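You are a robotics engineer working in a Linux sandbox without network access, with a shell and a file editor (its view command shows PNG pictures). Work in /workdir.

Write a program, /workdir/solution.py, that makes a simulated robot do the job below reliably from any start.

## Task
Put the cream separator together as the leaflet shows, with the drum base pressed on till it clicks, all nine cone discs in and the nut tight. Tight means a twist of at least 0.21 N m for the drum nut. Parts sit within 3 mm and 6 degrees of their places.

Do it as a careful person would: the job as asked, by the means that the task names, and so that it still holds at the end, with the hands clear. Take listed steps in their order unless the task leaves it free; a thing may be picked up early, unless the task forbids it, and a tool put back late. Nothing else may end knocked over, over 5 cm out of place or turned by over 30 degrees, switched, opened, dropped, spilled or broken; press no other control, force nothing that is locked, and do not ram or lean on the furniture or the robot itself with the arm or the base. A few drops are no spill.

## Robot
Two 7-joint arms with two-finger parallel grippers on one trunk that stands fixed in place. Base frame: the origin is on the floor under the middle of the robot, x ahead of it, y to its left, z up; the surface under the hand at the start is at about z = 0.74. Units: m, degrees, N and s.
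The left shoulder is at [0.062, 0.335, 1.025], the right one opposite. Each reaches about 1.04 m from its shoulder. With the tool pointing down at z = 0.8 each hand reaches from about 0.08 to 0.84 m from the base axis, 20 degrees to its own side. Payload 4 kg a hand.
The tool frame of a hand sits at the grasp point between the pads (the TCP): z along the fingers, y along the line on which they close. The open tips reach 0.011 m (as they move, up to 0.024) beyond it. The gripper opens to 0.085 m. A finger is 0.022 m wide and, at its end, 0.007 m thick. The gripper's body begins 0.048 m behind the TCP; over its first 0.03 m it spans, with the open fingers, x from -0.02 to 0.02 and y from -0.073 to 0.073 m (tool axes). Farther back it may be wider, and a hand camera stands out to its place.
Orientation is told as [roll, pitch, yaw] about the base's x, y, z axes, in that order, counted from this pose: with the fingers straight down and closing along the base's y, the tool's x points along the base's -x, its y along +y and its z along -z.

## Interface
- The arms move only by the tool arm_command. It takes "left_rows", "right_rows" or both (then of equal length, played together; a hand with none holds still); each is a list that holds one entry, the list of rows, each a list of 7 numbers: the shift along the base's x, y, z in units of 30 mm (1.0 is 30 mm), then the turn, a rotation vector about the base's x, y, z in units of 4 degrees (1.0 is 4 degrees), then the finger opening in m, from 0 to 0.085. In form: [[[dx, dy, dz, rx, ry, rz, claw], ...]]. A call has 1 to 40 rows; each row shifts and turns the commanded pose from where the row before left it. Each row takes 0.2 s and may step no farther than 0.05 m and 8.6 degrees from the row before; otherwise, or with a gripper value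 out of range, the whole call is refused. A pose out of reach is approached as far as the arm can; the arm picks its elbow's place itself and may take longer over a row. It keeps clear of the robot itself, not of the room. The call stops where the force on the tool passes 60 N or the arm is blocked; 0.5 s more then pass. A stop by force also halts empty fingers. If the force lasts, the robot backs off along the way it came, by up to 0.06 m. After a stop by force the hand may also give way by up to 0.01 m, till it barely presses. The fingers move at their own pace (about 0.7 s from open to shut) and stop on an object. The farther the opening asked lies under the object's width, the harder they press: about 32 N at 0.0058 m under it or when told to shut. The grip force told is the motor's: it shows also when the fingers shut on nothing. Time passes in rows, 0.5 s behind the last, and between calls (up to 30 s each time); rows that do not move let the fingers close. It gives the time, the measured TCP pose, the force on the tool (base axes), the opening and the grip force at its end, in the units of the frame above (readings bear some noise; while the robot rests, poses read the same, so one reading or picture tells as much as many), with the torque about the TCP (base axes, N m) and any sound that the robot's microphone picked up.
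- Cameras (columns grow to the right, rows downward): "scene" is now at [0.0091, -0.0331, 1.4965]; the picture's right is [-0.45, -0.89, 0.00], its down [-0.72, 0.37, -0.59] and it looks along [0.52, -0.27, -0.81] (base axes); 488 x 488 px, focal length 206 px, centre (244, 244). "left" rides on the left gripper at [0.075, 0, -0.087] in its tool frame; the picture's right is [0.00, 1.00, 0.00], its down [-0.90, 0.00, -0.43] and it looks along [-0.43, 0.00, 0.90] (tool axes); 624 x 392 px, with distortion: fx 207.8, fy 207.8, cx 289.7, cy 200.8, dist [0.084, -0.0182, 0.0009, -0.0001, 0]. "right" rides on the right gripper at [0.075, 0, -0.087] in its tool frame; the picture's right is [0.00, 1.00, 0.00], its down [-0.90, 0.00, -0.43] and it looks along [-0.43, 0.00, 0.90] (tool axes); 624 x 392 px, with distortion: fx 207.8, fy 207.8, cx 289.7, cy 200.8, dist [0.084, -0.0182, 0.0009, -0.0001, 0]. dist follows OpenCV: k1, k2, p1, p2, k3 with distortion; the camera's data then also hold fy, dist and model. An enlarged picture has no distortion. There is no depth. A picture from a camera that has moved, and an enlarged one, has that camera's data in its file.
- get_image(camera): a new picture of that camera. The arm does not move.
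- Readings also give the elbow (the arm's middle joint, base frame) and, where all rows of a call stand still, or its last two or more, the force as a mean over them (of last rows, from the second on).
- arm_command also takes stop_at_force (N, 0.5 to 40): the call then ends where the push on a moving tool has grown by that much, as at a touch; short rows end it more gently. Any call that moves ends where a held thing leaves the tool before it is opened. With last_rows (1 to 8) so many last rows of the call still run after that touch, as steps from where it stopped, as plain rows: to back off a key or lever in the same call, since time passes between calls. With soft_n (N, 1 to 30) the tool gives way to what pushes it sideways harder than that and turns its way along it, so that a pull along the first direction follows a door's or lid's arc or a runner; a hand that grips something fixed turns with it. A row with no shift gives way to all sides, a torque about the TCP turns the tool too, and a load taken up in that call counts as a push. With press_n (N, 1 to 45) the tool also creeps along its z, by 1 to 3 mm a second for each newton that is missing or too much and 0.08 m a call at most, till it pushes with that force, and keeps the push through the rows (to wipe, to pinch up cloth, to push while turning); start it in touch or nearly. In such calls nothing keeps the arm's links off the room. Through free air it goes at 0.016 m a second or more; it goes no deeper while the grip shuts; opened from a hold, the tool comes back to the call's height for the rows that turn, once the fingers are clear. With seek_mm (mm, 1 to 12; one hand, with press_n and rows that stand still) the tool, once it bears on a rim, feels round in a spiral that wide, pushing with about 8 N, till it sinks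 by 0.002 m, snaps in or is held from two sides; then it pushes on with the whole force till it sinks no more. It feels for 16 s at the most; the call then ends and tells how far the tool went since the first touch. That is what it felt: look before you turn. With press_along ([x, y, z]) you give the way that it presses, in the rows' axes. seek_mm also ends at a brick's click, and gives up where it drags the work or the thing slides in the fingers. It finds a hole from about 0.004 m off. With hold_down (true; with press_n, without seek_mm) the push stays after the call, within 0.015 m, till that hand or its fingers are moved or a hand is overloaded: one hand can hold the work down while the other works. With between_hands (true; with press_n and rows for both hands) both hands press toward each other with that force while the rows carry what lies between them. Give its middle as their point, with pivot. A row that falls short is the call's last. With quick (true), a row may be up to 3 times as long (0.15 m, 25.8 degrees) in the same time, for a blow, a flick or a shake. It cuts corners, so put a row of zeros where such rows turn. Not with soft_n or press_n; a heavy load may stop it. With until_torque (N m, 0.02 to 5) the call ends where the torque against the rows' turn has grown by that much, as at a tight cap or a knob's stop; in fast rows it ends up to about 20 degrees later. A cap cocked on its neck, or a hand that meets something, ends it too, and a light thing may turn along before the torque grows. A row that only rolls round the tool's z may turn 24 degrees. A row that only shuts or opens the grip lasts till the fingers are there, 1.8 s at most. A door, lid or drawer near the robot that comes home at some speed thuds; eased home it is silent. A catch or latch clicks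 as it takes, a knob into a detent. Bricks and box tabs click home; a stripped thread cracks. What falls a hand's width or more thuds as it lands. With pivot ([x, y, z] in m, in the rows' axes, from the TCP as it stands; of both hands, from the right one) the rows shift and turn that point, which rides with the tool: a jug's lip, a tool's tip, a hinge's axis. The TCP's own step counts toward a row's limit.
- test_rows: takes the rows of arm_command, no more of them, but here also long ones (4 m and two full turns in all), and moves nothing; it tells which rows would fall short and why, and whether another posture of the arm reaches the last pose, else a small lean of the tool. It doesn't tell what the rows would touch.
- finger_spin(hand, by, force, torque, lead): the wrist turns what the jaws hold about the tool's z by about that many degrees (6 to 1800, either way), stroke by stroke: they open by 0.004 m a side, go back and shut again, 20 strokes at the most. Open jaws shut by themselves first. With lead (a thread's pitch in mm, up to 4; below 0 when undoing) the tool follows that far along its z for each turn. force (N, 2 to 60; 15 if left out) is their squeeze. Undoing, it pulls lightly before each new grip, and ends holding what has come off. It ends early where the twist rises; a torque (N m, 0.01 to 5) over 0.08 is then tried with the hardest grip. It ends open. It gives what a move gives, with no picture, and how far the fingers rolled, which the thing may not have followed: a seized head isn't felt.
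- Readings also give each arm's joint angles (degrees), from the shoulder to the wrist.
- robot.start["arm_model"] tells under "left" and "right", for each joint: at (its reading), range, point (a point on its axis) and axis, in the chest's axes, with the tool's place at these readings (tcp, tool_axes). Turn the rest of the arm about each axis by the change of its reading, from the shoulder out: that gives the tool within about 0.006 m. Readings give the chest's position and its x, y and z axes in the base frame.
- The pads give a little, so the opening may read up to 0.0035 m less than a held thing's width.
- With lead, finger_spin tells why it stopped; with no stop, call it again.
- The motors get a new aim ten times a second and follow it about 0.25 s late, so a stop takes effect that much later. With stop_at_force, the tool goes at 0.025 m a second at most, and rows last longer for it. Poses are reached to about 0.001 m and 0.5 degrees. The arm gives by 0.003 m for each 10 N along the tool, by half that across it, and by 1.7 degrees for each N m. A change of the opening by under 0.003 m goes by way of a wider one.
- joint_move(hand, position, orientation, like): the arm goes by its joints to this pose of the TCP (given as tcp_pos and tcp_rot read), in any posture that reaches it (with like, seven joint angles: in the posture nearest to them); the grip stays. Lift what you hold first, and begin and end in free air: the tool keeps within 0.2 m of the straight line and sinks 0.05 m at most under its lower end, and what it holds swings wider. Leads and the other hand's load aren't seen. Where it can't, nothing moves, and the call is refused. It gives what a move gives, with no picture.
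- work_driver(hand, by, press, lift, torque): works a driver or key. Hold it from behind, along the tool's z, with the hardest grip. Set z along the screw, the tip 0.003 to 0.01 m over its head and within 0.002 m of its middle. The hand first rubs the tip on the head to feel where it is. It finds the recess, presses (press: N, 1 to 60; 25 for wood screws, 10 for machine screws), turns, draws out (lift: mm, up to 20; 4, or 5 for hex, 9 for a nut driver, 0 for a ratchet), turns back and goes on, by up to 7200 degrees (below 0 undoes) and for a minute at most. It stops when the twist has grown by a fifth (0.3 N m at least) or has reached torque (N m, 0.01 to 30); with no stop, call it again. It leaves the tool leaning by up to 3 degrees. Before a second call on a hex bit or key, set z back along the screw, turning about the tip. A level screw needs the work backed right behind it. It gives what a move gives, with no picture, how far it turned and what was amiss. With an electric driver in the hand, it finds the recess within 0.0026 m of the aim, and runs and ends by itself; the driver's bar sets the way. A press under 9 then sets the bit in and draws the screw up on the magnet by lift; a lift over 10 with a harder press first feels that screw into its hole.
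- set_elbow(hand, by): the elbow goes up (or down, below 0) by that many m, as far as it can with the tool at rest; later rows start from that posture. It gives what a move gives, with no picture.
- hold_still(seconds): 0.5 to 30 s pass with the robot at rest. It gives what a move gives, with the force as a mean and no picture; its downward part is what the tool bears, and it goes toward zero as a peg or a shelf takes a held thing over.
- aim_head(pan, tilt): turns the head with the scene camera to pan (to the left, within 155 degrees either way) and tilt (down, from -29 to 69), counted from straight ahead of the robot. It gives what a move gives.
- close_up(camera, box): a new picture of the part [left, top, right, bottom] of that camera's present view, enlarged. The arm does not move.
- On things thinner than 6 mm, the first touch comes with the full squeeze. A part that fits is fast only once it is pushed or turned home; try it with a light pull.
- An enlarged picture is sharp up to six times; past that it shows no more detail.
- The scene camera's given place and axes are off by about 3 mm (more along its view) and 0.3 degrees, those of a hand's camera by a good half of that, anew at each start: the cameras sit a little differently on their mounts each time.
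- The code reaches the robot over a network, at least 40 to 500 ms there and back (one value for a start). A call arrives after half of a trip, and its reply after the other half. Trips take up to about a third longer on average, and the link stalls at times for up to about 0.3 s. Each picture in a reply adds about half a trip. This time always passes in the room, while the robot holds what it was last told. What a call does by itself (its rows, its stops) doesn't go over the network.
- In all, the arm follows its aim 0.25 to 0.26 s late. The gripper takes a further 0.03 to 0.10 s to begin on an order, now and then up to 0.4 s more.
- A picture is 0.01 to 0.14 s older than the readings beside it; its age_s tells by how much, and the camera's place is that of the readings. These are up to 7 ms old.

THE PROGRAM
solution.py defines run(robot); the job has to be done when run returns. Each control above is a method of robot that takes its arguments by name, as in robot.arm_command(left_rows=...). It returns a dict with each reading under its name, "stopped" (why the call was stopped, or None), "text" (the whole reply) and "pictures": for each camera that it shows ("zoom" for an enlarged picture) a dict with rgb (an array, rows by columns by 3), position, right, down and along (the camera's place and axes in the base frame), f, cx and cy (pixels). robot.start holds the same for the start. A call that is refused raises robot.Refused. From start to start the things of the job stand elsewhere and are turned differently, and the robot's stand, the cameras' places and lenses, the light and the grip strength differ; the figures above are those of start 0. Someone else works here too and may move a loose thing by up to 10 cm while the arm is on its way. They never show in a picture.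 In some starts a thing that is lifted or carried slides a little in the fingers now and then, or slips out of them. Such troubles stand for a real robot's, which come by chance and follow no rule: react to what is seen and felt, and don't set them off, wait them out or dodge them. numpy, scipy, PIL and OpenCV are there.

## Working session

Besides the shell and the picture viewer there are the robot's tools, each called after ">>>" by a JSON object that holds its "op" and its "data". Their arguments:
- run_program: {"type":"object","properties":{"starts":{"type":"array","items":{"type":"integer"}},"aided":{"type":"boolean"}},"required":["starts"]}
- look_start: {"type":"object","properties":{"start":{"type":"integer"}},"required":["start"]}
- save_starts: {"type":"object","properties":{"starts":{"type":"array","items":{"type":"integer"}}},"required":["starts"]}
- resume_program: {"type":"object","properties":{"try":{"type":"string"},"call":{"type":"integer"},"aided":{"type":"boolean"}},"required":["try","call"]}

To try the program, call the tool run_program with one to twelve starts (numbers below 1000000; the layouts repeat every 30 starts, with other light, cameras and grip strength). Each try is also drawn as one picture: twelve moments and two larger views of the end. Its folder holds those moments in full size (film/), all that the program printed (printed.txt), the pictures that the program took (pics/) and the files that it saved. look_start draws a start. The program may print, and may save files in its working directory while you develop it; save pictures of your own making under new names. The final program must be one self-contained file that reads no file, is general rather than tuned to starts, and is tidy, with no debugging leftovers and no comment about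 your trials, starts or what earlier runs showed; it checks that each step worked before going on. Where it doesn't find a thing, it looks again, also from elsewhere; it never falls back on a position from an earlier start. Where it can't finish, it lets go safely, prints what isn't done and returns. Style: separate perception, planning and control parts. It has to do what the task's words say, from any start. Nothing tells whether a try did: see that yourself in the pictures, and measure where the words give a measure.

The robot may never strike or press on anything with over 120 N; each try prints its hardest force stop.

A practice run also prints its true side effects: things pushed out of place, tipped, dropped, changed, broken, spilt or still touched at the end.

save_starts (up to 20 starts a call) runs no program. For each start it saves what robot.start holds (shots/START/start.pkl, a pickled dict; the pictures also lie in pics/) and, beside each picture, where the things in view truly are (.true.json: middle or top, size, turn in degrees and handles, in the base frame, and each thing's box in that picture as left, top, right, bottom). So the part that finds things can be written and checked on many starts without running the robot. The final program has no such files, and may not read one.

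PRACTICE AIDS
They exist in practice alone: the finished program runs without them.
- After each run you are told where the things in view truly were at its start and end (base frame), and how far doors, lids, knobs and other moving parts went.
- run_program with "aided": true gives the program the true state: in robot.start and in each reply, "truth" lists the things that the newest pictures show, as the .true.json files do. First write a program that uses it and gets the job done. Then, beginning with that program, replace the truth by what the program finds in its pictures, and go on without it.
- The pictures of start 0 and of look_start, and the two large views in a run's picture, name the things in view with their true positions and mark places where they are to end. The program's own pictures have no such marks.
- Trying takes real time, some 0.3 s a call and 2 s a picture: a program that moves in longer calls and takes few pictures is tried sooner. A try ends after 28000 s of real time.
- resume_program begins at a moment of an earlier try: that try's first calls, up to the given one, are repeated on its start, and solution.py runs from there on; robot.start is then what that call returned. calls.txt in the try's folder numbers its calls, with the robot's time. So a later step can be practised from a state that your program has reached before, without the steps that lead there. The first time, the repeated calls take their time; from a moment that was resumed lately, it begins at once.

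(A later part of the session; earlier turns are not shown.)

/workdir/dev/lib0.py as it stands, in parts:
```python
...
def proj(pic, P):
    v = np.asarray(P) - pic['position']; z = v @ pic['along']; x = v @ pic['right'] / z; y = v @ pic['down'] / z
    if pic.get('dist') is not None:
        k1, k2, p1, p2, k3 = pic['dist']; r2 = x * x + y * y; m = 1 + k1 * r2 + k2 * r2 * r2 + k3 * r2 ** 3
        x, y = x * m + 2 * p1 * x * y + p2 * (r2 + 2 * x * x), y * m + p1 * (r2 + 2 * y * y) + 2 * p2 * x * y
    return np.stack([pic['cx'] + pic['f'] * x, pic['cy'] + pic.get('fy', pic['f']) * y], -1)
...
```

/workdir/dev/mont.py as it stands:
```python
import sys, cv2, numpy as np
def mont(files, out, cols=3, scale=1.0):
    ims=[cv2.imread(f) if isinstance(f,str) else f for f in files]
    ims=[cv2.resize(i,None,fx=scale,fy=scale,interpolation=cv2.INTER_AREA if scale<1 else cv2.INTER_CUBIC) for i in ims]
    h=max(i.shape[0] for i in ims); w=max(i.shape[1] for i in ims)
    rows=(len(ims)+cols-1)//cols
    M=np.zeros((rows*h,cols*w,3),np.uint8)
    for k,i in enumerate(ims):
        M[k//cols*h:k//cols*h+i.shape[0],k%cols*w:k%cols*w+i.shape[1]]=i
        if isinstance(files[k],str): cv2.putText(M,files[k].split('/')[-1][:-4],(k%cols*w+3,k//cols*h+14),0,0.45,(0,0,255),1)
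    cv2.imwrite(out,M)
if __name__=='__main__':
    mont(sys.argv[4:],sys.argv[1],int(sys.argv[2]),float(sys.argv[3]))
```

View /workdir/v/a.png

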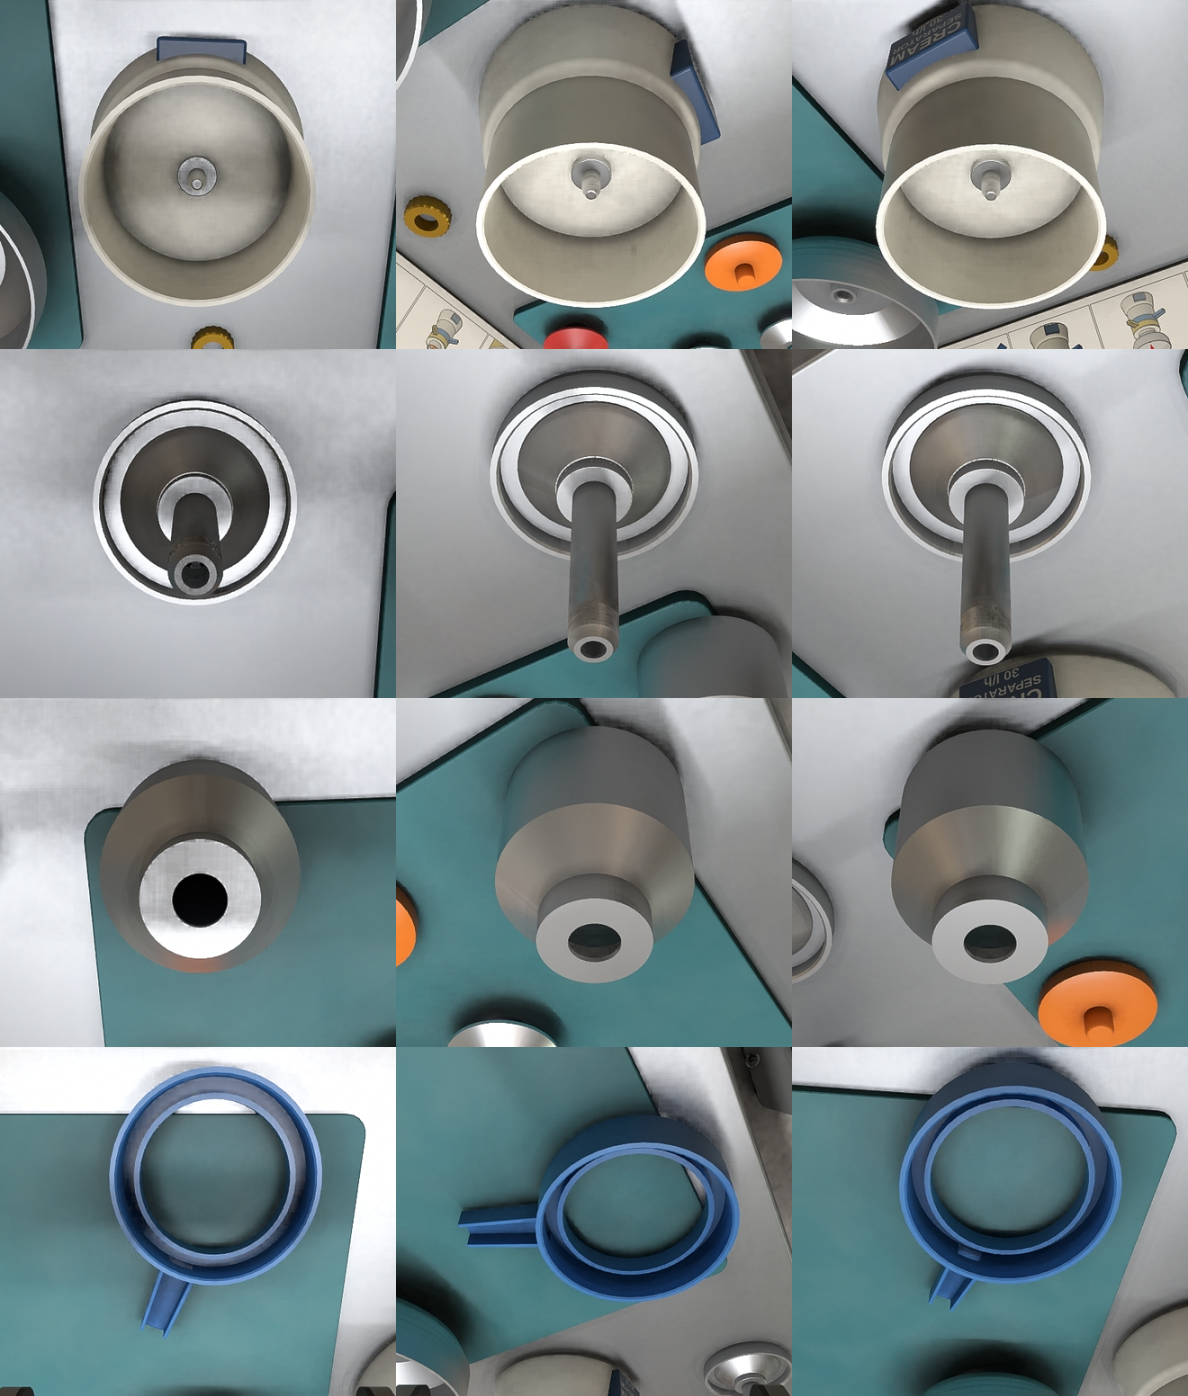

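View /workdir/v/b.png

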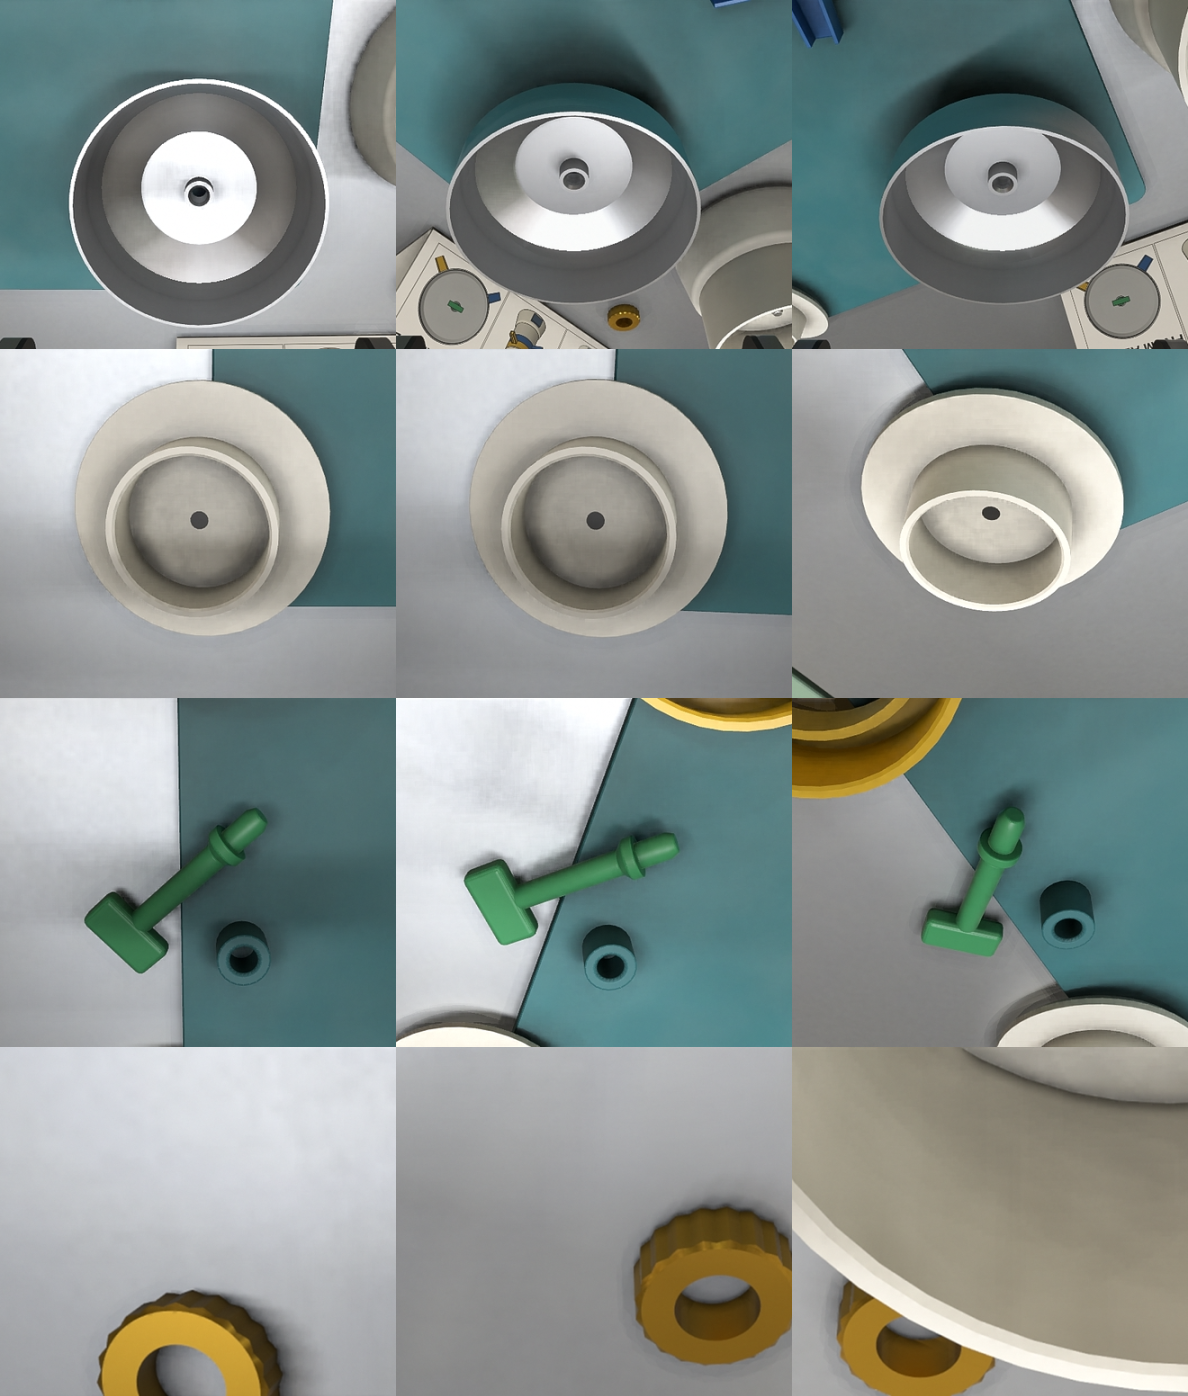

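View /workdir/v/c.png

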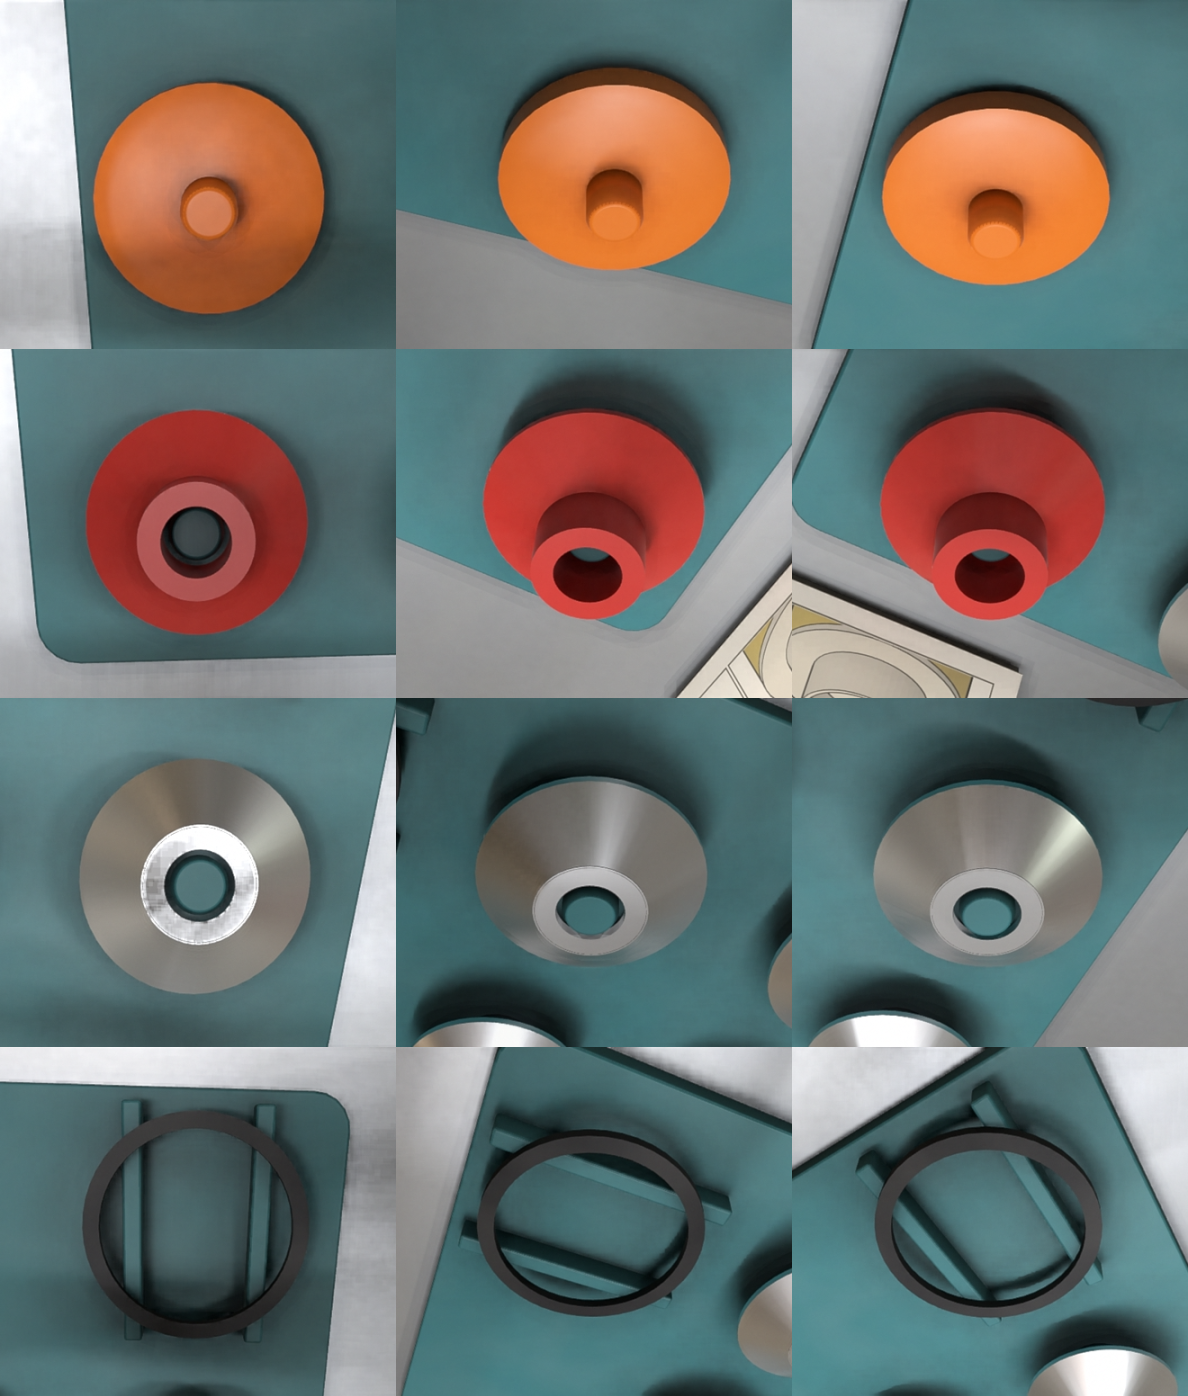

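```bash
cd /workdir; cat > dev/hough.py <<'EOF'
import pickle, sys, numpy as np, cv2
sys.path.insert(0,'dev')
from lib0 import *
from scipy import ndimage as ndi
from scipy.optimize import minimize
def grads(z,s=1.0):
    g=cv2.GaussianBlur(np.sqrt(z['rgb'].astype('f')+8),(0,0),s)
    return cv2.Sobel(g,cv2.CV_32F,1,0)/8,cv2.Sobel(g,cv2.CV_32F,0,1)/8
def acc(views,c,rs,zs,Rm=np.eye(3),n=48,cap=0.35):
    th=np.linspace(0,2*np.pi,n,endpoint=False)
    e=np.stack([np.cos(th),np.sin(th),0*th],1)@Rm.T; t=np.stack([-np.sin(th),np.cos(th),0*th],1)@Rm.T
    P=c+rs[None,:,None,None]*e+zs[:,None,None,None]*Rm[:,2]
    out=[]
    for z in views:
        uv=proj(z,P); d=proj(z,P+1e-4*t)-uv; d/=np.linalg.norm(d,axis=-1,keepdims=True)+1e-12
        u=uv[...,0].reshape(len(zs),-1).astype('f')-0.5;v=uv[...,1].reshape(len(zs),-1).astype('f')-0.5
        gx=cv2.remap(z['g'][0],u,v,cv2.INTER_LINEAR).reshape(*P.shape);gy=cv2.remap(z['g'][1],u,v,cv2.INTER_LINEAR).reshape(*P.shape)
        a=np.linalg.norm(gx*d[...,1:]-gy*d[...,:1],axis=-1)-2*np.linalg.norm(gx*d[...,:1]+gy*d[...,1:],axis=-1)
        out.append(np.tanh(np.maximum(a,0)/cap).mean(-1))
    return np.prod(np.array(out)+0.02,0)**(1/len(out))
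if __name__=='__main__':
    L=pickle.load(open('runs/005_start1/log.pkl','rb'))
    parts={'base':([.513,-.141],.07,.74,.86),'drum':([.35,-.09],.045,.738,.84),'hood':([.356,.031],.04,.74,.83),'milk':([.378,-.322],.06,.74,.79),'bowl':([.56,-.31],.09,.74,.84),'float':([.47,.02],.035,.74,.785),'top':([.637,.043],.035,.755,.80),'disc':([.457,.301],.035,.755,.785),'ring':([.372,.298],.04,.75,.77)}
    for name,(c,rm,z0,z1) in parts.items():
        V=[z for z in L if z['tag']==name]
        c=np.array([*c,0.0])
        for s,st,rng,dd in ((4,0.002,0.024 if name in('drum','bowl','float') else 0.004,0.004),(2,0.001,0.003,0.001),(1,0.0005,0.0008,0.0004)):
            for z in V: z['g']=grads(z,s)
            rs=np.arange(0.003,rm,st);zs=np.arange(z0,z1,st*(1 if s>1 else 2))
            best=max(((np.sum(acc(V,c+[dx,dy,0],rs,zs,n=16,cap=0.7/s)**3),dx,dy) for dx in np.arange(-rng,rng+1e-6,dd) for dy in np.arange(-rng,rng+1e-6,dd)))
            c=c+[best[1],best[2],0]
        rs=np.arange(0.001,rm,0.0002);zs=np.arange(z0,z1,0.0004)
        A=acc(V,c,rs,zs)
        pk=np.argwhere((A==ndi.maximum_filter(A,(9,7)))&(A>0.2))
        pk=sorted(pk,key=lambda p:-A[tuple(p)])[:14]
        print(name,c,' '.join(f'({rs[j]*1000:.1f},{zs[i]*1000-740:.1f}:{A[i,j]:.2f})' for i,j in pk),flush=True)
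EOF
time python3 dev/hough.py
```

```text
base [ 0.5136 -0.1414  0.    ] (51.0,109.2:0.96) (54.0,110.4:0.92) (54.2,58.4:0.72) (10.4,64.0:0.72) (52.8,54.8:0.71) (2.2,79.2:0.71) (58.2,49.6:0.69) (12.0,60.8:0.66) (51.2,57.2:0.60) (5.0,70.8:0.51) (56.4,104.8:0.49) (51.2,63.6:0.48) (6.0,68.4:0.47) (57.6,102.8:0.47)
drum [ 0.3494 -0.0916  0.    ] (3.8,96.0:0.96) (35.4,14.8:0.93) (28.4,6.8:0.88) (34.0,7.6:0.85) (5.8,96.0:0.83) (38.0,14.8:0.81) (37.8,2.0:0.79) (34.0,12.0:0.78) (38.0,8.0:0.74) (13.4,23.2:0.72) (14.4,19.2:0.65) (34.8,-1.6:0.62) (8.0,23.6:0.59) (7.4,92.8:0.48)
hood [0.3556 0.031  0.    ] (8.2,82.0:0.89) (18.4,82.4:0.71) (33.6,56.0:0.51) (18.2,70.4:0.38) (32.8,8.4:0.37) (33.4,4.4:0.35) (11.0,72.8:0.32) (16.6,67.2:0.30) (5.0,66.4:0.24) (21.2,74.8:0.24) (13.8,64.4:0.22) (22.2,86.8:0.22) (12.6,75.2:0.22) (37.6,62.8:0.21)
milk [ 0.3702 -0.3142  0.    ] (47.0,3.2:0.57) (48.0,0.8:0.57) (48.8,14.8:0.56) (52.8,0.4:0.55) (50.8,3.2:0.55) (49.4,4.8:0.54) (53.8,22.8:0.53) (54.2,20.8:0.53) (52.8,9.2:0.52) (49.6,19.6:0.50) (47.0,16.4:0.50) (49.6,10.0:0.50) (54.4,7.2:0.49) (57.0,21.2:0.49)
bowl [ 0.576 -0.309  0.   ] (7.2,35.2:1.01) (71.4,79.6:0.98) (73.0,78.4:0.96) (38.8,24.0:0.93) (10.4,24.8:0.73) (63.0,37.2:0.65) (64.4,34.4:0.63) (6.0,17.6:0.49) (72.4,49.2:0.43) (71.2,27.6:0.40) (3.0,25.2:0.39) (4.2,26.8:0.38) (57.4,51.6:0.36) (57.2,48.8:0.36)
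float [0.475  0.0226 0.    ] (28.8,20.0:0.70) (6.4,33.2:0.51) (6.0,20.8:0.43) (28.6,10.4:0.41) (8.4,23.6:0.38) (5.0,44.8:0.30) (8.6,41.2:0.26) (25.2,24.0:0.25) (10.4,39.2:0.23) (32.0,24.8:0.22) (1.0,13.6:0.21) (3.6,21.6:0.20) (3.2,18.4:0.20)
top [0.6376 0.0424 0.    ] (8.0,54.6:0.77) (29.2,28.6:0.72) (13.8,54.6:0.65) (5.4,42.6:0.55) (7.6,45.8:0.39) (12.4,37.4:0.36) (11.0,35.0:0.36) (16.6,44.2:0.33) (28.0,37.8:0.32) (4.0,59.8:0.31) (9.0,32.2:0.30) (8.8,59.8:0.28) (9.8,48.6:0.28) (31.2,33.8:0.27)
disc [0.458  0.3004 0.    ] (6.2,40.2:0.81) (8.0,39.0:0.78) (13.6,39.8:0.63) (29.2,28.6:0.59) (9.0,44.6:0.39) (12.8,45.0:0.31) (10.6,43.4:0.29) (30.4,22.6:0.29) (7.6,31.0:0.28) (13.0,34.6:0.26) (4.6,27.8:0.25) (11.4,36.2:0.25) (28.6,19.0:0.20)
ring [0.3726 0.2968 0.    ] (29.4,21.6:0.69) (35.2,21.6:0.61) (32.0,16.0:0.55) (29.2,27.6:0.53) (34.4,16.8:0.45) (27.4,24.4:0.44) (30.6,10.0:0.41) (29.2,10.4:0.41) (26.2,14.8:0.40) (34.6,13.6:0.39) (38.0,13.2:0.36) (24.4,27.6:0.35) (33.6,28.8:0.34) (24.2,24.4:0.33)
real	0m35.966s
user	0m33.292s
sys	0m3.970s
```

```bash
cd /workdir; cat > dev/ba.py <<'EOF'
import pickle, sys, numpy as np, cv2
sys.path.insert(0,'dev')
from lib0 import *
from scipy.optimize import least_squares
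def inside(poly,rz):
    poly=np.array(poly,float)
    m=np.zeros((1500,1000),np.uint8); cv2.fillPoly(m,[np.round((poly+[0,10])*10).astype(np.int32)],1)
    m[:,:8]=m[:,8:9]
    m=cv2.erode(m,np.ones((7,7),np.uint8),borderType=cv2.BORDER_REPLICATE)
    i=np.clip((rz[...,1]+10)*10,0,1499).astype(int); j=np.clip(rz[...,0]*10,0,999).astype(int)
    return m[i,j]>0
def Rof(t): return Rot.from_rotvec([t[0],t[1],0]).as_matrix()
def corrected(z,c):
    A=np.stack([z['right'],z['down'],z['along']],1); A2=A@Rot.from_rotvec(c[3:]).as_matrix()
    return dict(z,position=z['position']+A@c[:3],right=A2[:,0],down=A2[:,1],along=A2[:,2])
def pts(pose,rz,th):
    return pose[:3]+np.stack([rz[:,0]*np.cos(th),rz[:,0]*np.sin(th),rz[:,1]],1)/1000@Rof(pose[3:]).T
def match(z,pose,edges,poly,rng,n=72):
    k=np.repeat(np.arange(len(edges)),n); th=np.tile(np.linspace(0,2*np.pi,n,endpoint=False),len(edges))
    P=pts(pose,edges[k],th)
    d=z['position']-P; d/=np.linalg.norm(d,axis=1,keepdims=True)
    Q=((P[:,None]+d[:,None]*np.arange(1.0,160,0.8)[None,:,None]/1000)-pose[:3])@Rof(pose[3:])*1000
    vis=~inside(poly,np.stack([np.hypot(Q[...,0],Q[...,1]),Q[...,2]],-1)).any(1)
    uv=proj(z,P); t=proj(z,pts(pose,edges[k],th+1e-3))-uv; t/=np.linalg.norm(t,axis=1,keepdims=True); nr=np.stack([t[:,1],-t[:,0]],1)
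    s=np.arange(-rng-1.5,rng+1.51,0.25)
    S=(uv[:,None]+nr[:,None]*s[None,:,None]-0.5).astype('f')
    if 'b' not in z: z['b']=cv2.GaussianBlur(z['rgb'].astype('f'),(0,0),0.7)
    prof=sum(cv2.remap(z['b'],(S[...,0]+o*t[:,:1]).astype('f'),(S[...,1]+o*t[:,1:]).astype('f'),cv2.INTER_LINEAR) for o in (-1.5,0,1.5))/3
    g=np.linalg.norm(prof[:,4:]-prof[:,:-4],axis=-1); s=s[2:-2]
    pk=(g[:,1:-1]>=g[:,2:])&(g[:,1:-1]>g[:,:-2]); sc=pk*np.sqrt(g[:,1:-1])*np.exp(-0.5*(s[1:-1]/rng)**2*2)
    j=sc.argmax(1)+1; i=np.arange(len(j))
    a,b,c=g[i,j-1],g[i,j],g[i,j+1]; off=s[j]+0.25*0.5*(a-c)/np.minimum(a-2*b+c,-1e-6)
    H,W=z['rgb'].shape[:2]
    ok=vis&(sc.max(1)>0)&(b>5)&(uv[:,0]>5)&(uv[:,0]<W-5)&(uv[:,1]>5)&(uv[:,1]<H-5)
    return k[ok],th[ok],(uv+nr*off[:,None])[ok],nr[ok],vis,uv
def solve(L,parts,cal,free_cal=True,free_edges=True,rngs=(4,3,2,2,1.5)):
    for rng in rngs:
        M=[]
        for z in L:
            if z['tag'] in parts:
                p=parts[z['tag']]; m=match(corrected(z,cal[z['hand']]),p['pose'],p['edges'],p['poly'],rng); M.append((z,m))
        def unpack(x):
            i=0;c={};pp={}
            for h in cal: c[h]=cal[h]+x[i:i+6]*1e-3*free_cal; i+=6
            for n,p in parts.items():
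                po=p['pose']+x[i:i+5]*1e-3*np.array([1,1,1,p.get('tilt',0),p.get('tilt',0)]); i+=5
                e=p['edges']+x[i:i+p['edges'].size].reshape(-1,2)*free_edges; i+=p['edges'].size
                e[0,1]=p['edges'][0,1]
                pp[n]=(po,e)
            return c,pp
        def res(x):
            c,pp=unpack(x); o=[]
            for z,(k,th,uv,nr,_,_) in M:
                po,e=pp[z['tag']]; o.append(((proj(corrected(z,c[z['hand']]),pts(po,e[k],th))-uv)*nr).sum(1))
            return np.concatenate(o+[x*0.05]+[np.r_[c[h][:3]/0.002,c[h][3:]/0.003]*3 for h in c])
        n=6*len(cal)+sum(5+p['edges'].size for p in parts.values()); x=np.zeros(n)
        for it in range(3):
            r=res(x); J=np.stack([(res(x+1e-3*np.eye(n)[i])-r)/1e-3 for i in range(n)],1)
            w=1/(1+(r/(rng/3))**2); w[-n-6*len(cal):]=1
            x=x-np.linalg.solve(J.T@(J*w[:,None]),J.T@(r*w))
        c,pp=unpack(x); cal.update(c)
        for n_,(po,e) in pp.items(): parts[n_]['pose']=po; parts[n_]['edges']=e
    for h in cal: print(h,cal[h][:3]*1000,np.degrees(cal[h][3:]))
    for n_,p in parts.items():
        print(n_,p['pose'][:3],np.degrees(p['pose'][3:]),' '.join(f'({a:.2f},{b:.2f})' for a,b in p['edges']))
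        st=[]
        for z,(k,th,uv,nr,vis,_) in M:
            if z['tag']==n_:
                r=((proj(corrected(z,cal[z['hand']]),pts(p['pose'],p['edges'][k],th))-uv)*nr).sum(1)
                st.append(f'{np.median(np.abs(r)):.2f}['+' '.join(f'{int(100*((np.abs(r)<0.7)&(k==j)).sum()/max(1,vis.reshape(-1,72)[j].sum()))}' for j in range(len(p['edges'])))+']')
        print('     ',*st)
def draw(z,p,cal,s=2):
    im=cv2.resize(z['rgb'][...,::-1],None,fx=s,fy=s,interpolation=cv2.INTER_CUBIC)
    m=match(corrected(z,cal[z['hand']]),p['pose'],p['edges'],p['poly'],2)
    for u in m[5][m[4]]: cv2.circle(im,(int(u[0]*s*8-4),int(u[1]*s*8-4)),8,(0,0,255),-1,cv2.LINE_AA,3)
    return im
def P(pose,edges,poly,tilt=0): return dict(pose=np.array(pose,float),edges=np.array(edges,float),poly=poly,tilt=tilt)
EOF
cat > dev/ba1.py <<'EOF'
from ba import *
from mont import mont
L=pickle.load(open('runs/005_start1/log.pkl','rb'))
parts={
'base':P([.5136,-.1414,.7408,0,0],[(54,109),(51,109),(10.4,63),(2.2,78.4),(54,57.5),(51,57),(5,70)],[(0,0),(66,0),(62,46),(54,57),(54,109),(51,109),(51,57),(10.4,57),(10.4,63),(5,63),(5,70),(2.2,78),(0,78)]),
'drum':P([.3494,-.0916,.7408,0,0],[(38,14),(35.4,14),(3.8,95.2),(5.8,95.2),(28.4,6),(34,6.8),(34,11.2),(13.4,22.4),(14.4,18.4),(7.3,22.6),(37.8,1)],[(0,0),(38,0),(38,14),(35.4,14),(34,11),(34,6),(28.4,6),(14.4,18.4),(13.4,22.4),(7.3,22.4),(7.3,92),(5.8,95),(0,95)]),
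'hood':P([.3556,.031,.749,0,0],[(18.4,73),(8.2,73),(33.6,47),(18.3,61.4),(33,0)],[(0,0),(33,0),(33.6,47),(18.3,61.4),(18.3,73),(0,73)]),
'bowl':P([.576,-.309,.749,0,0],[(73,70),(71.4,70),(7.2,26.2),(38.8,15),(63,28.2),(5,26.2),(7.2,15)],[(0,0),(30,0),(40,12),(65,27),(73,45),(73,70),(71.4,70),(71.4,45),(63,28),(38.8,15),(7.2,15),(7.2,26),(0,26)]),
'float':P([.475,.0226,.750,0,0],[(28.8,10),(6.4,23.2),(6,10.8),(28.6,0.4)],[(0,0),(28.8,0),(28.8,10),(6.2,11),(6.2,23),(0,23)]),
'top':P([.6376,.0424,.767,0,0],[(13.8,27.6),(8,27.6),(29.2,1.6),(13.8,12)],[(0,10),(29,0),(29.2,1.6),(13.8,12),(13.8,27.6),(0,27.6)]),
'disc':P([.458,.3004,.767,0,0],[(13.6,12.8),(8,12.8),(29.2,1.6)],[(0,10),(29,0),(29.2,1.6),(13.6,12.8),(0,12.8)]),
'ring':P([.3726,.2968,.758,0,0],[(35.2,3.5),(29.4,3.5),(35.2,0),(29.4,0)],[(29.4,0),(35.2,0),(35.2,3.5),(29.4,3.5)]),
}
cal={'left':np.zeros(6),'right':np.zeros(6)}
solve(L,parts,cal,rngs=(5,4,3,2,2,1.5))
pickle.dump((parts,cal),open('v/ba1.pkl','wb'))
mont([draw(z,parts[z['tag']],cal)[:,250:1000] for z in (L[1],L[4],L[13],L[31])],'v/a.png',2,0.9)
EOF
time python3 dev/ba1.py
```

```text
left [ 1.0353 -0.8183 -0.5914] [ 0.095  -0.0306  0.0497]
right [ 0.8023 -1.0704  0.1227] [-0.0008  0.0614 -0.0712]
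base [ 0.5134 -0.1408  0.7395] [0. 0.] (54.44,109.00) (50.96,107.93) (10.49,62.42) (2.53,78.22) (54.50,57.23) (51.12,56.73) (5.27,69.99)
      0.29[97 98 59 80 85 81 52] 0.18[100 98 93 98 93 100 75] 0.28[97 94 80 84 87 100 66]
drum [ 0.3489 -0.0908  0.7394] [0. 0.] (38.04,14.00) (35.76,13.95) (3.85,95.50) (5.87,95.48) (28.59,6.15) (33.81,7.39) (34.34,8.39) (13.48,22.58) (13.40,17.17) (7.85,22.99) (37.21,0.62)
      0.28[100 100 100 100 100 0 63 89 0 90 0] 0.14[100 100 100 100 100 100 50 96 0 91 0] 0.16[100 100 100 100 100 100 47 98 0 88 0]
hood [0.3553 0.0316 0.7478] [0. 0.] (18.62,73.00) (8.45,73.01) (33.78,46.51) (18.68,61.37) (33.85,1.25)
      0.22[100 100 91 80 92] 0.28[100 98 85 92 83] 0.47[83 80 80 76 78]
bowl [ 0.5756 -0.3082  0.7472] [0. 0.] (72.84,70.00) (71.48,71.56) (7.10,26.53) (39.17,14.77) (63.38,28.34) (7.10,26.53) (7.20,11.06)
      0.20[23 98 100 100 100 100 0] 0.19[54 100 100 94 97 100 0] 0.25[65 90 100 90 93 100 0]
float [0.475  0.0233 0.7483] [0. 0.] (29.08,10.00) (6.19,23.25) (7.01,12.14) (28.83,0.05)
      0.32[87 91 83 33] 1.10[26 23 20 52] 0.57[76 40 61 60]
top [0.6372 0.043  0.7655] [0. 0.] (14.01,27.60) (8.44,27.65) (29.06,1.82) (14.05,12.83)
      0.42[90 84 72 48] 0.18[84 100 98 90] 0.18[93 100 93 95]
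disc [0.4576 0.3011 0.7656] [0. 0.] (14.09,12.80) (8.46,12.74) (29.14,1.52)
      0.28[100 100 97] 0.31[100 91 87] 0.14[95 100 100]
ring [0.3722 0.2978 0.7574] [0. 0.] (35.07,3.50) (30.03,3.52) (35.15,0.31) (36.36,-6.73)
      0.27[84 87 84 24] 0.63[54 54 53 27] 0.37[88 87 50 19]
real	0m4.813s
user	0m6.561s
sys	0m0.164s
```

View /workdir/v/a.png

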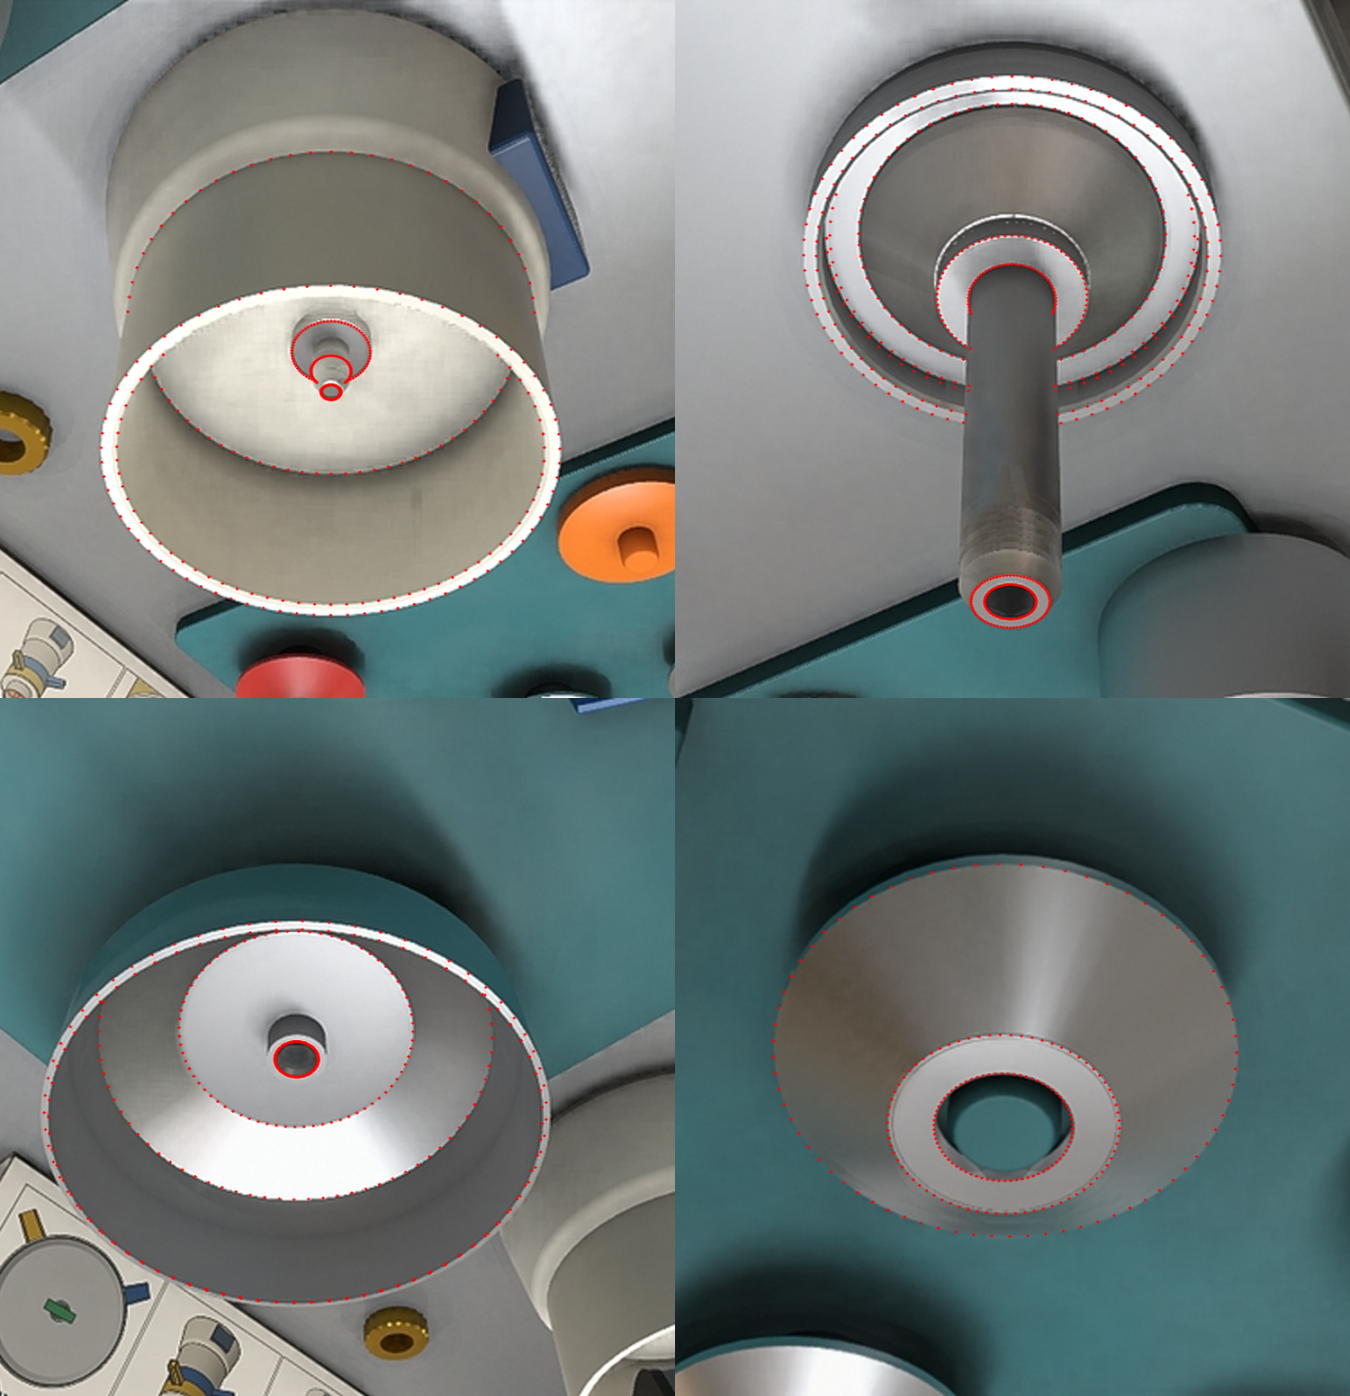

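```bash
cd /workdir; cat > dev/h2.py <<'EOF'
from ba import *
from hough import *
L=pickle.load(open('runs/005_start1/log.pkl','rb')); parts,cal=pickle.load(open('v/ba1.pkl','rb'))
L=[corrected(z,cal[z['hand']]) for z in L]
def peaks(name,V,c,rm,z0,z1,Rm=np.eye(3),thr=0.2):
    for z in V: z['g']=grads(z,0.8)
    rs=np.arange(0.001,rm,0.0001);zs=np.arange(z0,z1,0.0003)
    A=acc(V,c,rs,zs,Rm)
    pk=np.argwhere((A==ndi.maximum_filter(A,(9,9)))&(A>thr))
    pk=sorted(pk,key=lambda p:-A[tuple(p)])[:14]
    print(name,c,' '.join(f'({rs[j]*1000:.1f},{zs[i]*1000:.1f}:{A[i,j]:.2f})' for i,j in pk),flush=True)
def search(V,c,rm,z0,z1,big):
    for s,st,rng,dd in ((4,0.002,big,0.003),(2,0.001,0.003,0.001),(1,0.0005,0.0008,0.0004)):
        for z in V: z['g']=grads(z,s)
        rs=np.arange(0.003,rm,st);zs=np.arange(z0,z1,st*(1 if s>1 else 2))
        best=max(((np.sum(acc(V,c+[dx,dy,0],rs,zs,n=16,cap=0.7/s)**3),dx,dy) for dx in np.arange(-rng,rng+1e-6,dd) for dy in np.arange(-rng,rng+1e-6,dd)))
        c=c+[best[1],best[2],0]
    return c
if __name__=='__main__':
    V=[z for z in L if z['tag']=='milk']; c=search(V,np.array([.356,-.313,.748]),.06,-.005,.04,0.003); peaks('milk',V,c,.06,-.005,.04)
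    V=[z for z in L if z['tag']=='nut'][:2]; c=search(V,np.array([.645,-.135,.74]),.02,-.002,.02,0.018); peaks('nut',V,c,.02,-.005,.02,thr=0.1)
    for n in ('bowl','drum','base','float','ring'):
        peaks(n,[z for z in L if z['tag']==n],parts[n]['pose'][:3],{'bowl':.08,'drum':.04,'base':.07}.get(n,.04),-.002,{'bowl':.08,'drum':.1,'base':.115}.get(n,.03))
    V=[z for z in L if z['tag']=='chamber'][1:]
    for z in V: z['g']=grads(z,3)
    from scipy.optimize import differential_evolution as de
    def f(x):
        return -sum(acc(V,x[:3],np.array([r]),np.array([h]),Rof(x[3:5]),n=24,cap=.3)[0,0] for r,h in ((0.0555,0),(x[5],x[6]),(0.004,x[7])))
    r=de(f,[(.61,.625),(-.6,-.585),(.745,.765),(-.2,.2),(-.2,.2),(.028,.038),(.015,.035),(-.01,.01)],seed=0,maxiter=60,popsize=12,polish=False)
    print(r.x,r.fun); peaks('chamber',V,r.x[:3],.06,-.015,.04,Rof(r.x[3:5]))
EOF
time python3 dev/h2.py
```

```text
milk [ 0.356 -0.313  0.748] (51.5,30.4:1.01) (43.6,18.4:0.99) (54.4,31.6:0.99) (40.8,18.4:0.98) (52.6,28.0:0.92) (44.2,14.2:0.87) (50.0,33.7:0.87) (50.9,35.5:0.83) (40.8,6.7:0.82) (41.8,15.1:0.74) (41.1,3.1:0.74) (50.5,22.9:0.74) (49.8,26.2:0.73) (53.5,3.7:0.72)
nut [ 0.658  -0.1294  0.74  ] (8.5,12.4:0.76) (14.9,12.7:0.62) (16.1,11.5:0.48) (16.4,2.2:0.43) (5.5,5.2:0.36) (13.7,-5.0:0.34) (9.4,-0.2:0.31) (8.4,1.9:0.28) (18.4,8.5:0.28) (7.5,2.8:0.27) (10.3,18.1:0.26) (12.8,7.6:0.25) (19.7,7.0:0.25) (17.8,6.7:0.24)Traceback (most recent call last):
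  File "/workdir/dev/h2.py", line 23, in <module>
    peaks(n,[z for z in L if z['tag']==n],parts[n]['pose'][:3],{'bowl':.08,'drum':.04,'base':.07}.get(n,.04),-.002,{'bowl':.08,'drum':.1,'base':.115}.get(n,.03))
    ~~~~~^^^^^^^^^^^^^^^^^^^^^^^^^^^^^^^^^^^^^^^^^^^^^^^^^^^^^^^^^^^^^^^^^^^^^^^^^^^^^^^^^^^^^^^^^^^^^^^^^^^^^^^^^^^^^^^^^^^^^^^^^^^^^^^^^^^^^^^^^^^^^^^^^^^^^^^^
  File "/workdir/dev/h2.py", line 8, in peaks
    A=acc(V,c,rs,zs,Rm)
  File "/workdir/dev/hough.py", line 17, in acc
    gx=cv2.remap(z['g'][0],u,v,cv2.INTER_LINEAR).reshape(*P.shape);gy=cv2.remap(z['g'][1],u,v,cv2.INTER_LINEAR).reshape(*P.shape)
       ~~~~~~~~~^^^^^^^^^^^^^^^^^^^^^^^^^^^^^^^^
cv2.error: OpenCV(4.12.0) /io/opencv/modules/imgproc/src/imgwarp.cpp:1713: error: (-215:Assertion failed) dst.cols < SHRT_MAX && dst.rows < SHRT_MAX && src.cols < SHRT_MAX && src.rows < SHRT_MAX in function 'remap'


real	0m6.039s
user	0m4.500s
sys	0m1.754s
```

```bash
cd /workdir; sed -i 's/reshape(len(zs),-1)/reshape(-1,n*(1 if len(zs)*len(rs)<30000 else len(rs)\/\/[d for d in (1,2,3,5,7,len(rs)) if len(rs)%d==0 and len(rs)\/\/d*n<32000][0]))/g' dev/hough.py; python3 - <<'EOF'
import re
s=open('/workdir/dev/hough.py').read()
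i=s.index("        u=uv[...,0]"); j=s.index("        a=np.linalg")
s=s[:i]+"""        N=uv[...,0].size; F=np.resize(uv.reshape(-1,2).astype('f')-0.5,((N+999)//1000*1000,2)).reshape(-1,1000,2)
        gx,gy=[cv2.remap(g,F,None,cv2.INTER_LINEAR).reshape(-1,3)[:N].reshape(*P.shape) for g in z['g']]
"""+s[j:]
open('/workdir/dev/hough.py','w').write(s)
s=open('/workdir/dev/h2.py').read()
s=s.replace("    A=acc(V,c,rs,zs,Rm)","    A=np.concatenate([acc(V,c,rs,zs[i:i+20],Rm) for i in range(0,len(zs),20)])")
open('/workdir/dev/h2.py','w').write(s)
EOF
time python3 dev/h2.py
```

```text
milk [ 0.356 -0.313  0.748] (51.5,30.4:1.01) (43.6,18.4:0.99) (54.4,31.6:0.99) (40.8,18.4:0.98) (52.6,28.0:0.92) (44.2,14.2:0.87) (50.0,33.7:0.87) (50.9,35.5:0.83) (40.8,6.7:0.82) (41.8,15.1:0.74) (41.1,3.1:0.74) (50.5,22.9:0.74) (49.8,26.2:0.73) (53.5,3.7:0.72)
nut [ 0.658  -0.1294  0.74  ] (8.5,12.4:0.76) (14.9,12.7:0.62) (16.1,11.5:0.48) (16.4,2.2:0.43) (5.5,5.2:0.36) (13.7,-5.0:0.34) (9.4,-0.2:0.31) (8.4,1.9:0.28) (18.4,8.5:0.28) (7.5,2.8:0.27) (10.3,18.1:0.26) (12.8,7.6:0.25) (19.7,7.0:0.25) (17.8,6.7:0.24)
bowl [ 0.5756 -0.3082  0.7472] (7.5,26.2:1.02) (71.4,71.5:1.00) (72.6,69.7:0.97) (38.5,15.4:0.96) (8.4,24.1:0.92) (73.2,72.1:0.92) (10.4,16.6:0.74) (63.3,28.6:0.69) (10.2,21.4:0.52) (6.0,9.4:0.51) (72.4,40.3:0.47) (3.6,17.2:0.40) (71.6,18.7:0.38) (71.1,19.3:0.38)
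drum [ 0.3489 -0.0908  0.7394] (3.9,95.5:1.02) (5.8,95.5:1.02) (35.8,13.9:0.95) (38.1,13.9:0.94) (28.3,5.8:0.92) (34.5,6.7:0.88) (36.1,10.9:0.82) (37.9,2.5:0.80) (37.0,0.7:0.80) (34.2,10.3:0.80) (13.6,23.2:0.79) (38.4,6.1:0.77) (35.1,17.8:0.72) (14.5,19.6:0.70)
base [ 0.5134 -0.1408  0.7395] (54.4,108.7:0.97) (51.1,108.1:0.97) (52.2,106.0:0.89) (3.0,77.5:0.84) (2.3,78.1:0.83) (10.3,62.5:0.79) (10.8,63.1:0.78) (54.4,57.4:0.75) (11.7,59.2:0.74) (53.8,54.4:0.72) (58.7,48.7:0.71) (52.8,53.8:0.70) (5.1,69.7:0.62) (5.5,66.7:0.55)
float [0.475  0.0233 0.7483] (29.1,9.7:1.02) (5.7,23.5:0.82) (7.2,12.4:0.63) (30.1,4.9:0.57) (4.3,8.2:0.29) (10.4,29.5:0.28) (9.8,29.5:0.27) (4.5,11.5:0.26) (3.0,6.7:0.26) (25.5,13.9:0.26) (8.4,26.8:0.25) (27.1,-2.0:0.25) (26.4,-2.0:0.23) (26.5,5.5:0.22)
ring [0.3722 0.2978 0.7574] (30.1,3.7:0.92) (35.0,3.4:0.91) (31.7,-2.0:0.54) (28.6,9.7:0.44) (27.7,6.1:0.42) (35.3,-2.0:0.39) (21.7,12.1:0.36) (26.4,12.1:0.34) (26.6,4.3:0.34) (25.1,8.8:0.34) (25.6,8.2:0.34) (24.2,9.7:0.33) (24.6,6.1:0.33) (22.5,8.5:0.32)
[ 0.6182 -0.592   0.7564  0.1071  0.014   0.0308  0.0227 -0.0004] -2.617834539615378
chamber [ 0.6182 -0.592   0.7564] (3.8,-0.9:1.02) (30.3,24.6:0.92) (30.8,22.8:0.91) (54.9,-2.4:0.78) (33.6,25.5:0.75) (54.3,-0.3:0.72) (32.1,-3.3:0.67) (33.3,-0.9:0.62) (33.6,-5.1:0.60) (34.3,0.6:0.56) (30.7,2.7:0.55) (30.1,-1.2:0.53) (28.6,28.5:0.50) (33.2,20.7:0.46)
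real	0m18.870s
user	0m18.980s
sys	0m0.837s
```

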